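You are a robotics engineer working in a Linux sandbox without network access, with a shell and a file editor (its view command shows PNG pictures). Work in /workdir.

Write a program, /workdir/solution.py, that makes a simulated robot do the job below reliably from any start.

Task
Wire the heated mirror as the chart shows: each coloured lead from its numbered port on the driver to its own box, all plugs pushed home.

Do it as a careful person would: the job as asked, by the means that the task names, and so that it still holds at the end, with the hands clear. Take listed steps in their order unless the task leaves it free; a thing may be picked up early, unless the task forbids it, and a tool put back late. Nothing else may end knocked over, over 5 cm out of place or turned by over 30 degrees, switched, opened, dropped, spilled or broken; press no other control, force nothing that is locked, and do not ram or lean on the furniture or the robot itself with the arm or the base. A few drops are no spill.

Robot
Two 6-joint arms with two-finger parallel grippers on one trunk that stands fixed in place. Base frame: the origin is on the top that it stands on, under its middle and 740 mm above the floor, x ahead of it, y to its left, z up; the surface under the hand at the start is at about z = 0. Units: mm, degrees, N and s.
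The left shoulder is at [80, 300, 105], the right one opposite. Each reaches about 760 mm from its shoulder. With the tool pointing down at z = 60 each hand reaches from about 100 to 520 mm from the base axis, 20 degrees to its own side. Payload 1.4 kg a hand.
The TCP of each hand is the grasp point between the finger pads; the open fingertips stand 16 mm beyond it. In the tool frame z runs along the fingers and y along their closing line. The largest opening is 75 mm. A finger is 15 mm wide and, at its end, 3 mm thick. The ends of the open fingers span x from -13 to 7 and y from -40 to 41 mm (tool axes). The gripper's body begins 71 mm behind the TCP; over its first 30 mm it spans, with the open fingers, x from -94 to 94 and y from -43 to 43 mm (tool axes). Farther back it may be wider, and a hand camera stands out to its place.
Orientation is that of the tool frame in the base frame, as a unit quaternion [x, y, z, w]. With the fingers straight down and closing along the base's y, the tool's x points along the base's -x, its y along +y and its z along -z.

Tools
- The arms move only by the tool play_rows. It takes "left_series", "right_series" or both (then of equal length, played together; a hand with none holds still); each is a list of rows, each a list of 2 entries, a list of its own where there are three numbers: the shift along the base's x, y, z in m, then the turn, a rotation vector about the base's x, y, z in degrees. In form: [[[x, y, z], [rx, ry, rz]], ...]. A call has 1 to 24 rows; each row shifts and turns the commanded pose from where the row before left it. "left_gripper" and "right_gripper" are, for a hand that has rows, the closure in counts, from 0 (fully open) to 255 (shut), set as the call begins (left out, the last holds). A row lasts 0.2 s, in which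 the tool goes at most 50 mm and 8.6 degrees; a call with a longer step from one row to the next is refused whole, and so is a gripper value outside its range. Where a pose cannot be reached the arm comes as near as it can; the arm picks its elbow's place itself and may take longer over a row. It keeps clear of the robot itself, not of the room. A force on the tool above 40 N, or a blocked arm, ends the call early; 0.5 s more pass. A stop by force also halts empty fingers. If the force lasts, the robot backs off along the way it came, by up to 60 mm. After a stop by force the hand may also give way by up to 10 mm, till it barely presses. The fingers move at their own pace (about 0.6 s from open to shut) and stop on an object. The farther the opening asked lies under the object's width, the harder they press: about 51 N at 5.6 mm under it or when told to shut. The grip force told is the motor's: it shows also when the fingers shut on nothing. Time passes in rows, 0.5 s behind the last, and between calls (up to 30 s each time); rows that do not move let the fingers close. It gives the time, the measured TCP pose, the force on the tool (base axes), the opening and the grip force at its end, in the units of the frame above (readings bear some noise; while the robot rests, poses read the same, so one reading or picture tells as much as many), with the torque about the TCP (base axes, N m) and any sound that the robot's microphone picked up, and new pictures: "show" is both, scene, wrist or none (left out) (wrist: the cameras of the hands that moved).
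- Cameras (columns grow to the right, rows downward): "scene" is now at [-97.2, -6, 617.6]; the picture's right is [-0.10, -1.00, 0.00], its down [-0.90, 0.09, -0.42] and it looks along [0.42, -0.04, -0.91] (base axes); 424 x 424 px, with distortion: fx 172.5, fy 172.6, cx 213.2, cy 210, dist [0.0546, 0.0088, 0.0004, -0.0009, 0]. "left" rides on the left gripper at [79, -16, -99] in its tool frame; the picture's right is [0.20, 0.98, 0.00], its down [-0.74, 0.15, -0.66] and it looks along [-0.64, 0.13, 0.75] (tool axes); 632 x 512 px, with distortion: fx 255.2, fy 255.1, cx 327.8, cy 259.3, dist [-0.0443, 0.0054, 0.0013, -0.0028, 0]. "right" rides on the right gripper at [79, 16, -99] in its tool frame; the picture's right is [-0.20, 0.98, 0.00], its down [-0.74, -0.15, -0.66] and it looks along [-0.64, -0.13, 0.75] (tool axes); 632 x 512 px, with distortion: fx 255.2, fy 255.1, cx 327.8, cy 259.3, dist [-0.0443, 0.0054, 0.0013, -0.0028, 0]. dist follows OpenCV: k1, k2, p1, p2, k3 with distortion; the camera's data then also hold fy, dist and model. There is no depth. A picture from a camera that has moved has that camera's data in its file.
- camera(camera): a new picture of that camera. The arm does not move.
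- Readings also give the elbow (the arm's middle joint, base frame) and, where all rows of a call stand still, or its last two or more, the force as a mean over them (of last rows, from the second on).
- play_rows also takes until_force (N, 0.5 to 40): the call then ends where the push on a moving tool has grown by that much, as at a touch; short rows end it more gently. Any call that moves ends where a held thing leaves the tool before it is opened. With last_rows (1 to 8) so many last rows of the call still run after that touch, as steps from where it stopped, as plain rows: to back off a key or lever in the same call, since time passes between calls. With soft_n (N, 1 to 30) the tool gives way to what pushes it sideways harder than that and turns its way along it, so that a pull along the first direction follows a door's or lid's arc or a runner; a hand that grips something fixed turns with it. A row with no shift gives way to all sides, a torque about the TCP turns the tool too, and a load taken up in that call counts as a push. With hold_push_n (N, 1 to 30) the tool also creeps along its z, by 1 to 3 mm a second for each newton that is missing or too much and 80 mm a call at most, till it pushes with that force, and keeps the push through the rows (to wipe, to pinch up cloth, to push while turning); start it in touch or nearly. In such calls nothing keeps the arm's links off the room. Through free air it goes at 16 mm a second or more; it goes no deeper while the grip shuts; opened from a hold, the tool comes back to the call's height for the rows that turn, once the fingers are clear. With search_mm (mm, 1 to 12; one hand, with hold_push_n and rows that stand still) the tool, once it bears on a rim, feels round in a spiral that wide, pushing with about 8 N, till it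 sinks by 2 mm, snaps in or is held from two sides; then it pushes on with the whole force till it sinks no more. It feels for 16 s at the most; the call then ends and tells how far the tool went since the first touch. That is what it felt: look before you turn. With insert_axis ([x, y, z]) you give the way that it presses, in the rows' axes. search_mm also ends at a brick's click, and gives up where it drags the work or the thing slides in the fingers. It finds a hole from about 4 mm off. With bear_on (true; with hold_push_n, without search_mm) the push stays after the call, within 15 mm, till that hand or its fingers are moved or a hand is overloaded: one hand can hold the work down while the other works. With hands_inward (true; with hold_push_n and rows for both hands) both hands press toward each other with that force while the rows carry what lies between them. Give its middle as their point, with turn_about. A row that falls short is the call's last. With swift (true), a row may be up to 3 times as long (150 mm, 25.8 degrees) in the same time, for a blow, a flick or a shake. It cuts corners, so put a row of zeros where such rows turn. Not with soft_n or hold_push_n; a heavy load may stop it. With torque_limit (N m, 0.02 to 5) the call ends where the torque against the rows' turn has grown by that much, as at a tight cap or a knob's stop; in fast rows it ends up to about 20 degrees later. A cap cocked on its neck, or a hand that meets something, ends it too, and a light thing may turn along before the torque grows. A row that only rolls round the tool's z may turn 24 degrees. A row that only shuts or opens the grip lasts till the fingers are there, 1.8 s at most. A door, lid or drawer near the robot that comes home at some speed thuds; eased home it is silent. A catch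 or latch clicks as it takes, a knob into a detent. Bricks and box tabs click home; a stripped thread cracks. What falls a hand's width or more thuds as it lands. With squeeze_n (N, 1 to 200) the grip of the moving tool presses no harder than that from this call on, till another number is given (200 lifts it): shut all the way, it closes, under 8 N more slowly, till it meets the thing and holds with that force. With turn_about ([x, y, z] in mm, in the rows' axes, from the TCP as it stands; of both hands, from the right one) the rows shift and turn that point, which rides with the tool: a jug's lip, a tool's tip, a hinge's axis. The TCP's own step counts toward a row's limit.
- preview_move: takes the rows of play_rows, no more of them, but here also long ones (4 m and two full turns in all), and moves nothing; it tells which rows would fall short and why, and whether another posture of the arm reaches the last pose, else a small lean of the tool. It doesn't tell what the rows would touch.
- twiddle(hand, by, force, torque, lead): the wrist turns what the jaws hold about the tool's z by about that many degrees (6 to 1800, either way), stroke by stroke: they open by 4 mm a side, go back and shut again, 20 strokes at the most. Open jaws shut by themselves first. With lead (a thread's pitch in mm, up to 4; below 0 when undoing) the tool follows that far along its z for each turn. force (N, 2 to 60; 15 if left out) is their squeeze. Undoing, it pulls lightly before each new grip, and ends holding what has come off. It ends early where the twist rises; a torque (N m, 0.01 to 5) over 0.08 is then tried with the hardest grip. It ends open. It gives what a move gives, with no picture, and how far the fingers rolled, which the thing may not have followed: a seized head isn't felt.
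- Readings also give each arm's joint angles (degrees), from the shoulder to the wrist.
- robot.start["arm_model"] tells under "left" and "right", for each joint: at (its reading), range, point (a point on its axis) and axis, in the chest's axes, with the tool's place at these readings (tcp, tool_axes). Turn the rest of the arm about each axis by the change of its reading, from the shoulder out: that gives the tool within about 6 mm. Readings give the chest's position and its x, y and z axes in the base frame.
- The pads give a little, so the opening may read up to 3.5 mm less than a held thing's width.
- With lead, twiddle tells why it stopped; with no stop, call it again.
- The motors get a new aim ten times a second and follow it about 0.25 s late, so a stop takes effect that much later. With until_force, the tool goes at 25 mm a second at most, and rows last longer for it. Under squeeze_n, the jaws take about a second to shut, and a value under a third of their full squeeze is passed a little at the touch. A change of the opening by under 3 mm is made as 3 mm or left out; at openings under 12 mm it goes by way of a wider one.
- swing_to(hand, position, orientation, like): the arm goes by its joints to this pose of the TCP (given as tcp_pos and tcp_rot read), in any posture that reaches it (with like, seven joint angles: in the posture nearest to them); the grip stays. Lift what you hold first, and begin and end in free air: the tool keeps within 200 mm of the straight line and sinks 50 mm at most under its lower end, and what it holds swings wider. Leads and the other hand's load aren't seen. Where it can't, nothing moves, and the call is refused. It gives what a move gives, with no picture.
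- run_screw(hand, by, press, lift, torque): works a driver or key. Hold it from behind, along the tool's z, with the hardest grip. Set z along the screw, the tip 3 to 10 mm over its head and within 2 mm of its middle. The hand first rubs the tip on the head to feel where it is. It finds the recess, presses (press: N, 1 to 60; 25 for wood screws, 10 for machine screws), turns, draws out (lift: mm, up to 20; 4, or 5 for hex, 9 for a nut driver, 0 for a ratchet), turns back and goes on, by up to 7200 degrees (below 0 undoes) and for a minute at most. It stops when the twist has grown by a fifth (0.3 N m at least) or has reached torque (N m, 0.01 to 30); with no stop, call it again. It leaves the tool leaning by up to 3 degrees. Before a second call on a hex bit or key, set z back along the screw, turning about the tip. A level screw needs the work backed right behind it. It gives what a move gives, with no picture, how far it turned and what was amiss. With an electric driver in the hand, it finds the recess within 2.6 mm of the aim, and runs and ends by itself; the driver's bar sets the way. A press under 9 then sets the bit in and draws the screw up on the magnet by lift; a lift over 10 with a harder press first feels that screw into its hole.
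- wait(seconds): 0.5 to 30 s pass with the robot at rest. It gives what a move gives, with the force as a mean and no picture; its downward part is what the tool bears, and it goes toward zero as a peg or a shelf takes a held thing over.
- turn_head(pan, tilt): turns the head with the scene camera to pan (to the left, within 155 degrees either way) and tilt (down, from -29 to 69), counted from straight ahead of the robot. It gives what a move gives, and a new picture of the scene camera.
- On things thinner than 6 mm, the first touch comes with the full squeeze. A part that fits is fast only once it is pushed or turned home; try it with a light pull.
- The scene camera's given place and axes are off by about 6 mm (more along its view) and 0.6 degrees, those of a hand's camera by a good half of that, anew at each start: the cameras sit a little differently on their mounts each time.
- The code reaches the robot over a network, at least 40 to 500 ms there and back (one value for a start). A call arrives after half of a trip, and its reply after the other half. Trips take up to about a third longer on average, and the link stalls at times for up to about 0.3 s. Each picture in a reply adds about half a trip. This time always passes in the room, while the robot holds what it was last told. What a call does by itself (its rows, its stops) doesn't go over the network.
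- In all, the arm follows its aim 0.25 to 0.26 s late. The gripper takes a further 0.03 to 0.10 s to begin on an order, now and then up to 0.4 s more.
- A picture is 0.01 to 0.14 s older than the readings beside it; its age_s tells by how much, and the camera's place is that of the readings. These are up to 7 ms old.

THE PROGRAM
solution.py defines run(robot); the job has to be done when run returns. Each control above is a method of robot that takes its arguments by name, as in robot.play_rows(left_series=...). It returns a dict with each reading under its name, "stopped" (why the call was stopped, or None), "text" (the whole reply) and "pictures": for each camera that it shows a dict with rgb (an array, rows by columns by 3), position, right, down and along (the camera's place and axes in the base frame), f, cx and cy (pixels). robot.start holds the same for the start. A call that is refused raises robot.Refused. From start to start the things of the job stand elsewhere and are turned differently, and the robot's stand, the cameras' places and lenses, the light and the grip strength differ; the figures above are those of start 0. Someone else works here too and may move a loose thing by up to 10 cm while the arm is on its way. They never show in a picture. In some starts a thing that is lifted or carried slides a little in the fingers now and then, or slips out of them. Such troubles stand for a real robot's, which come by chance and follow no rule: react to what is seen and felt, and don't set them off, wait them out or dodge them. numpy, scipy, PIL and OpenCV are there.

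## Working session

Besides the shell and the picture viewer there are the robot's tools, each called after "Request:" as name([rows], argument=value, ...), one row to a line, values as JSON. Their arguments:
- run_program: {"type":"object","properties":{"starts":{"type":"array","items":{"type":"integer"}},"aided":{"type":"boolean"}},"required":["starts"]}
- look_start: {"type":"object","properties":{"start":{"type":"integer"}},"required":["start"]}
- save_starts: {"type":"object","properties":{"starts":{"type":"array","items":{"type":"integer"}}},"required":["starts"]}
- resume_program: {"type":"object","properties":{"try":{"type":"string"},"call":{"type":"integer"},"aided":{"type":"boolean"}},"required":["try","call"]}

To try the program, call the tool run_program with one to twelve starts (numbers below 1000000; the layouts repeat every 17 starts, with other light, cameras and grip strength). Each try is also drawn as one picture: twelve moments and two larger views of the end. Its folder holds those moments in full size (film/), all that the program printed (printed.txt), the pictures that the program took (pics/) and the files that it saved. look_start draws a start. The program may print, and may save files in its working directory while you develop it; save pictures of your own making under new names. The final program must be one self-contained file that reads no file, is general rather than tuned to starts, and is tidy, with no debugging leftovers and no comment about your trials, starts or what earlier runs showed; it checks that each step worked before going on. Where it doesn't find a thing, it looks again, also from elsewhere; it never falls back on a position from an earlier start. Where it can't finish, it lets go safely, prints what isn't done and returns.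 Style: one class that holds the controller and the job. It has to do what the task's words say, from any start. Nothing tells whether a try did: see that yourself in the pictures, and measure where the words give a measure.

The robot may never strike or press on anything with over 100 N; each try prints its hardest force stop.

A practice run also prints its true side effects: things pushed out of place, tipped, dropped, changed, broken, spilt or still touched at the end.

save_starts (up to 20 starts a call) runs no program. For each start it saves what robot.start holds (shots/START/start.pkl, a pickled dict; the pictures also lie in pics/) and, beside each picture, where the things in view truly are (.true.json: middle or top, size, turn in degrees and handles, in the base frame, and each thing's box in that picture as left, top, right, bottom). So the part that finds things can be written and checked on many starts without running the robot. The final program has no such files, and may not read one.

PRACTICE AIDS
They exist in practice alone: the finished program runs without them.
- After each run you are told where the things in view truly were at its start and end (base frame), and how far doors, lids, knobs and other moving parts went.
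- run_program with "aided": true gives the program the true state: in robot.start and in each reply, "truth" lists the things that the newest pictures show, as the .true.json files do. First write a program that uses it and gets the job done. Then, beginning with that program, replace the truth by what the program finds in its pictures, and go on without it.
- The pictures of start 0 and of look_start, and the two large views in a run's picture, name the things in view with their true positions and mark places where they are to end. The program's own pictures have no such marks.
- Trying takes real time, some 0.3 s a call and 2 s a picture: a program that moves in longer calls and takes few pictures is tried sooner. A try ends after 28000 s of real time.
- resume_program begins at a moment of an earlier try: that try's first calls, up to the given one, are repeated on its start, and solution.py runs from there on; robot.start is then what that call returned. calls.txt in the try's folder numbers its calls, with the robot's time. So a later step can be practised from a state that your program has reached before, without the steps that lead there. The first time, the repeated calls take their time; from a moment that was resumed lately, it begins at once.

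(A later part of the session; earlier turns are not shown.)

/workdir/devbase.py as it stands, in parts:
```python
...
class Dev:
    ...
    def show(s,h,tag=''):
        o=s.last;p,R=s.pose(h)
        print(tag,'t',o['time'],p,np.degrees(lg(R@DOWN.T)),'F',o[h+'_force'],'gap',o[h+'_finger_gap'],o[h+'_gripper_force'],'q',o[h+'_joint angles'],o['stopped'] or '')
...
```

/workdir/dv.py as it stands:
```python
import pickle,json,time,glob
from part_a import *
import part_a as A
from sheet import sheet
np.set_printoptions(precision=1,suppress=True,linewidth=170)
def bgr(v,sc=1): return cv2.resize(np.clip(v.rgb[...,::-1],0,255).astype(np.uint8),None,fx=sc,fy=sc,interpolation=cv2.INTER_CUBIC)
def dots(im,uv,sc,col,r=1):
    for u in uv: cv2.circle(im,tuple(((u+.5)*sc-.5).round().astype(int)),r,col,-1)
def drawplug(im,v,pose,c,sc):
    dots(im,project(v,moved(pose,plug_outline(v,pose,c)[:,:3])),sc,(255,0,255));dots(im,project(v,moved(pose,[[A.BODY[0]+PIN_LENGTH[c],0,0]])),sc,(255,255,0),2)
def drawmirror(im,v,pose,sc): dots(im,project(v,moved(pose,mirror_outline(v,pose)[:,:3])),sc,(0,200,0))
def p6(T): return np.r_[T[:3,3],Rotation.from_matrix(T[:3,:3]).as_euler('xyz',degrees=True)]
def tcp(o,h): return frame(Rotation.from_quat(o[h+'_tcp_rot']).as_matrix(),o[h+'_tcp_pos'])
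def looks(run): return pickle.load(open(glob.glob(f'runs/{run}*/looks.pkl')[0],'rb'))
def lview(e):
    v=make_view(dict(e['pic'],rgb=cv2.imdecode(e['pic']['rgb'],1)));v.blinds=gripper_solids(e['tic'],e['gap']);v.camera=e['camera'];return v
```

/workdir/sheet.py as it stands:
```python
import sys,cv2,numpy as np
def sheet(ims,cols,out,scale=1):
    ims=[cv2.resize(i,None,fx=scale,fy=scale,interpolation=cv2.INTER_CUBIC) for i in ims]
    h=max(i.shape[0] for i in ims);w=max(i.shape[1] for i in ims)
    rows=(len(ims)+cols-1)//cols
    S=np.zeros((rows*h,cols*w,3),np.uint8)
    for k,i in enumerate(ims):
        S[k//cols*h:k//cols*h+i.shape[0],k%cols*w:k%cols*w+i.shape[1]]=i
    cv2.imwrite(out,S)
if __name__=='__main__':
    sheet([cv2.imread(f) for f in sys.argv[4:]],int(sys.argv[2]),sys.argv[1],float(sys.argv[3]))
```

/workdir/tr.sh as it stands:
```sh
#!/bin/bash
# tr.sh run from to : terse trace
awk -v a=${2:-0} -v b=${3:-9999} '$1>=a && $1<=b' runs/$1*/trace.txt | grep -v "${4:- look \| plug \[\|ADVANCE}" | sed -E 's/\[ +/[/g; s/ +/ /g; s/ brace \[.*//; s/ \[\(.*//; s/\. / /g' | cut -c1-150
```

```bash
cd /workdir && ./tr.sh 017_start13 66 69 xxx; ./tr.sh 017_start0 60 243 " look \| plug \[\|ADVANCE\| at "
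```

```text
 67 129 look l 221 0.81 corr [-0.4 -0.9 -0.4 0.7 -0.4 0.3] F [0.7, -0.3, 2.9] gap 0.0
 69 132 braced left [0.2, -3.1, 6.0]
 64 120 LAY yellow right [-80 -75 -144.]
 73 134 refresh [-80 -75 -144.] [-78.6 0.3 168 ] -> [-74.3 -73.7 178 ] [-51.8 -30.4 -155.1]
 73 134 plan yellow 1 from [-74.3 -73.7 178 ] [inf 1.2 inf 1.9 1.1 1.2 1.4 1.4] 4 END lean 0
 75 140 plan yellow 1 from [-77.8 -73.6 -175.3] [inf 1.2 inf 1.8 inf 1.2 1.4 1.4] 1 [-5 -135 -120.]
 75 140 plan yellow 1 from [-77.8 -73.6 -175.3] [inf 1.2 inf 1.8 inf 1.2 1.4 1.4] 1 [-5 -135 -120.]
 80 163 plan yellow 1 from [-72.1 -74.2 -179.9] [inf 1.2 inf 1.9 inf 1.2 1.4 1.4] 1 [-5 -135 -120.]
 86 171 LAY yellow left [-5 -135 -120.]
 95 188 refresh [-5 -135 -120.] [-51.5 -30.3 -155.2] -> [-11.7 -136.3 -151.8] [-52.6 -31.1 -156.8]
 95 188 plan yellow 1 from [-11.7 -136.3 -151.8] [inf inf inf inf inf 1.2 1.4 1.4] 5 [-5 -90 -132.]
 99 202 plan yellow 1 from [-11.3 -136.3 -151.3] [inf inf inf inf inf 1.2 1.4 1.4] 5 [-5 -90 -132.]
105 211 LAY yellow right [-5 -90 -132.]
114 223 refresh [-5 -90 -132.] [-52.7 -31.4 -156.8] -> [-8.1 -84.5 -118.3] [-40.8 -27.8 -171 ]
114 223 plan yellow 1 from [-8.1 -84.5 -118.3] [0.2 1.2 1.5 1.5 inf 1.2 1.4 1.4] 0 END lean 0
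118 240 plan yellow 1 from [-10.2 -87.4 -127.5] [0.2 1.2 1.5 1.6 inf 1.2 1.4 1.4] 0 END lean 0
122 246 SETBACK the yellow plug is not where it was
146 325 plan yellow 1 from [-40.6 -28.6 -173.9] [inf 1.2 1.7 1.4 inf 1.2 1.4 1.4] 1 [-80 -75 -144.]
150 342 plan yellow 1 from [-41.2 -28.4 -169.8] [inf 1.2 1.6 1.4 inf 1.2 1.4 1.4] 1 [-80 -30 -132.]
160 354 LAY yellow left [-80 -30 -132.]
169 370 refresh [-80 -30 -132.] [-6.4 -82.8 -124.5] -> [-80.1 -31.5 -137.1] [-5.9 -78.9 -98.9]
169 370 plan yellow 1 from [-80.1 -31.5 -137.1] [0.2 1.2 1.5 1.4 inf 1.2 1.4 1.4] 0 END lean 0
171 376 plan yellow 1 from [-83.4 -34.3 -139.5] [0.2 1.2 1.5 1.4 inf 1.2 1.4 1.4] 0 END lean 0
177 383 SETBACK the yellow plug is not where it was
182 400 plan yellow 1 from [-5.8 -79.2 -98 ] [0.2 inf inf inf inf 1.2 1.4 1.4] 0 END lean 0
186 417 plan yellow 1 from [-5.8 -79.1 -97.8] [0.2 inf inf inf inf 1.2 1.4 1.4] 0 END lean 0
192 425 INSERT yellow left 1 lean 0 mirror [287.3 -30 -12.2]
198 441 braced right [0.1, -0.5, 20.7]
211 458 push 14 False
213 464 HEARD snap
213 464 push 19 True
218 474 SEATED 1 [295.6 -26.7 -15 ]
220 477 refresh [-86.3 -38.8 -138.6] -> [-78 -30.9 -127.9]
220 477 plan yellow LAMP A from [-78 -30.9 -127.9] [0.2 1.2 1.5 1.4 inf 1.2 1.5 1.4] 0 END lean 0
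222 483 plan yellow LAMP A from [-80.5 -33.4 -130.6] [0.2 1.2 1.5 1.4 inf 1.2 1.5 1.4] 0 END lean 0
228 491 SETBACK the yellow plug is not where it was
233 507 plan yellow LAMP A from [-78.7 -30 -132 ] [0.2 1.2 1.5 1.4 inf 1.2 1.5 1.4] 0 END lean 0
237 524 plan yellow LAMP A from [-80.8 -33.5 -131.5] [0.2 1.2 1.5 1.4 inf 1.2 1.5 1.4] 0 END lean 0
243 531 SETBACK the yellow plug is not where it was
243 531 CRASH tback: the yellow plug is not where it was | | During handling of the above exception, another exception occurred: | | Traceback (most r
243 531 END 1 real 718 s
```

```bash
cd /workdir && ./tr.sh 017_start5 0 467 " look \| plug \[\|ADVANCE\| at \| plan "
```

```text
 29 67 LAY yellow right [-20 -60 84.]
 38 84 refresh [-20 -60 84.] [16.5 -412.6 -158.5] -> [-20.6 -59.5 119.2] [17.2 -412.6 -158.4]
 46 98 LAY yellow right [-80 45 -144.]
 56 115 refresh [-17.9 -61.6 119.7] [-80 45 -144.] -> [38.8 -175.1 168.3] [-75.1 42.2 157.9]
 68 130 LAY yellow right [-95 -30 108.]
 77 146 refresh [-95 -30 108.] [-74.5 42.6 157.9] -> [-95 -27.8 110.5] [-54.2 46.8 95.9]
 85 159 INSERT yellow right 1 lean 20 mirror [290.4 -225.5 -11.8]
 92 178 braced left [1.8, -2.9, 21.9]
107 195 push 14 False
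109 198 STOP stopped in row 10 (right hand): the arm was blocked; the commanded pose is now the measured one
109 198 HEARD snap
109 198 SETBACK the right hand was stopped: stopped in row 10 (right hand): the arm was blocked; the commanded pose is now the measured one
110 200 LAY yellow right [-20 -75 72.]
113 211 STOP stopped in row 15 (right hand): the held thing left the tool; the commanded pose is now the measured one
120 225 depth yellow 1 1.8
122 231 depth yellow 1 1.7
124 234 depth yellow 1 1.0
126 236 depth yellow 1 1.6
129 240 LAY yellow right [25 120 0.]
140 255 refresh [25 120 0.] [-7.2 109.6 65.1] -> [21.3 123.6 3.4] [-10.1 163.2 39.8]
152 282 INSERT yellow left 1 lean -20 mirror [242.3 -288 9.8]
158 292 braced right [0.0, -1.1, 22.9]
185 318 HEARD snap
185 318 push 14 True
190 326 SEATED 1 [242.4 -287.4 10.3]
192 329 refresh [-8.6 162.6 39.4] -> [-14.3 162.4 54.4]
200 343 INSERT yellow left LAMP A lean 0 mirror [242.7 -287.9 10.1]
206 356 braced right [-3.9, -0.2, 21.2]
211 364 FAILED LAMP A [242.6 -288.2 10.1]
211 364 LAY yellow left [10 120 0.]
220 377 refresh [10 120 -0.] -> [19 131.2 38.2]
232 394 INSERT yellow left LAMP A lean -10 mirror [241.8 -288.9 10 ]
234 398 FAILED LAMP A [242 -288.7 10 ]
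234 398 LAY yellow left [-35 105 72.]
243 410 refresh [-35 105 72.] -> [-38.2 111.2 85 ]
251 423 INSERT yellow left LAMP A lean -10 mirror [242.1 -289.2 10 ]
257 436 braced right [-1.8, -0.9, 21.1]
268 452 HEARD snap
268 452 push 14 True
271 454 SETBACK the mirror is not where it was
274 462 LAY yellow left [-20 135 120.]
275 469 STOP stopped in row 24 (left hand): the held thing left the tool; the commanded pose is now the measured one
283 486 depth yellow LAMP A 1.7
287 503 depth yellow LAMP A 2.6
289 506 depth yellow LAMP A 5.2
291 508 depth yellow LAMP A 5.0
294 512 INSERT yellow left LAMP A lean 0 mirror [272.4 -219.7 38.4]
300 525 braced right [-1.2, -1.7, 21.3]
304 528 HEARD pop
317 546 push 14 False
319 552 push 19 False
333 568 push 14 False
337 576 FAILED LAMP A [272.3 -219.3 38.6]
337 576 LAY yellow left [10 105 0.]
346 590 refresh [10 105 0.] -> [16 114.6 39.9]
354 602 INSERT yellow left LAMP A lean 0 mirror [272.5 -219.7 38.6]
360 615 braced right [2.5, 0.5, 24.8]
375 632 HEARD snap
375 632 push 14 True
380 642 SEATED LAMP A [273.1 -219.3 38.7]
380 642 refresh ->
396 673 LAY green right [-65 105 -156.]
405 687 refresh [-65 105 -156.] [220.6 300.9 127.1] -> [-54.8 107.3 -170.1] [220.5 300.8 127.1]
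419 711 INSERT green right LAMP B lean 0 mirror [270 -210 39.3]
427 733 braced left [1.6, -3.1, 21.2]
442 750 push 14 False
444 755 HEARD snap
444 755 push 19 True
450 768 SEATED LAMP B [287.7 -214.9 43 ]
452 772 refresh [-59.1 118.8 -174.4] -> [7.9 97.7 -172.9]
458 781 SETBACK the green plug is not where it was
467 800 SETBACK the green plug is not where it was
467 800 CRASH etback: the green plug is not where it was | | During handling of the above exception, another exception occurred: | | Traceback (most r
467 800 END 3 real 1469 s
```

```bash
cd /workdir && cat > show.py <<'E'
# show.py run n1 n2 ... : hand pictures with fitted mirror drawn
import sys
from dv import *
ims=[];run=None
for a in sys.argv[1:]:
    if '_' in a: L=looks(a);continue
    e=min([e for e in L if e['hand']!='scene'],key=lambda e:abs(e['n']-int(a)));v=lview(e);im=bgr(v)
    drawmirror(im,v,inv(e['camera'])@e['mirror'],1)
    if e['held']: drawplug(im,v,e['tic']@e['held']['pose'],e['held']['colour'],1)
    cv2.putText(im,'%d %s %s'%(e['n'],e['hand'],e['reg']),(5,20),0,.6,(255,0,255),2);ims.append(im[:400,40:600])
sheet(ims,min(len(ims),3),'v/a.png')
E
python3 show.py 017_start0 122 177 017_start13 118 017_start5 266 271 458; ./tr.sh 017_start5 257 272 xxx | grep -v plan; grep "brace \[" runs/017_start5/trace.txt | sed -n 2p | cut -c100-; grep "brace \[" runs/017_start0/trace.txt | awk '$1==186' | cut -c100-
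```

```text
257 436 braced right [-1.8, -0.9, 21.1]
258 436 look l 339 0.82 corr [0.3 0.3 -0.4 -0.2 -0 -0 ] F [0.5, -2.5, 1.0] gap 12.0
258 436 at [-36 -5.2 35.9 0.7 -5.8 -0.3] true [-34.2 -4.6 36.8] 93 held [1.9 -0.4 1.4 -6.8] 
260 438 look l 277 0.69 corr [0.4 0.3 -1.2 -0.1 0.3 -0.2] F [0.7, -1.0, 2.6] gap 12.0
260 438 at [-31.2 -1.8 7.8 -0.9 -0.1 0.2] true [-28.5 -1.8 8.8] 88 held [1.5 -0.7 1 -5.6] 
262 440 look l 236 0.60 corr [-0.2 0.5 -0.4 0.1 0 0 ] F [-0.9, 2.8, -0.9] gap 12.0
262 440 at [-23.8 -2.3 -0.8 -0.1 0.3 -0.1] true [-21.6 -1.6 -0.3] 88 held [-0.8 -1.2 -0.2 -4.5] 
264 442 look l 211 0.56 corr [-0.1 -0 0.1 -0 0.1 -0 ] F [-3.1, 3.5, -1.7] gap 12.0
264 442 at [-15.3 -0.9 -0.4 -0.2 0.2 -0.1] true [-13.2 -0.2 -0 ] 88 held none 
266 444 look l 205 0.55 corr [-0.2 0.2 0.1 -0.1 -0 0 ] F [-3.1, 3.1, -0.8] gap 12.0
266 444 at [-12.9 0.1 -0.6 -0 0.1 -0 ] true [-11 0.4 0.1] 88 held none 
268 452 HEARD snap
268 452 push 14 True
269 452 look l 166 0.46 NOREG corr [-0 0 0 0 0 0.] F [-1.2, 2.0, 1.1] gap 12.0
271 454 look l 167 0.47 NOREG corr [0 0 0 0 0 -0.] F [1.0, 0.2, 1.6] gap 12.0
271 454 SETBACK the mirror is not where it was
ace [ -85.9  154.7   69.  -180.     0.  -161.5]
ce [  97.1 -155.5   69.  -180.     0.  -149.2]
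```

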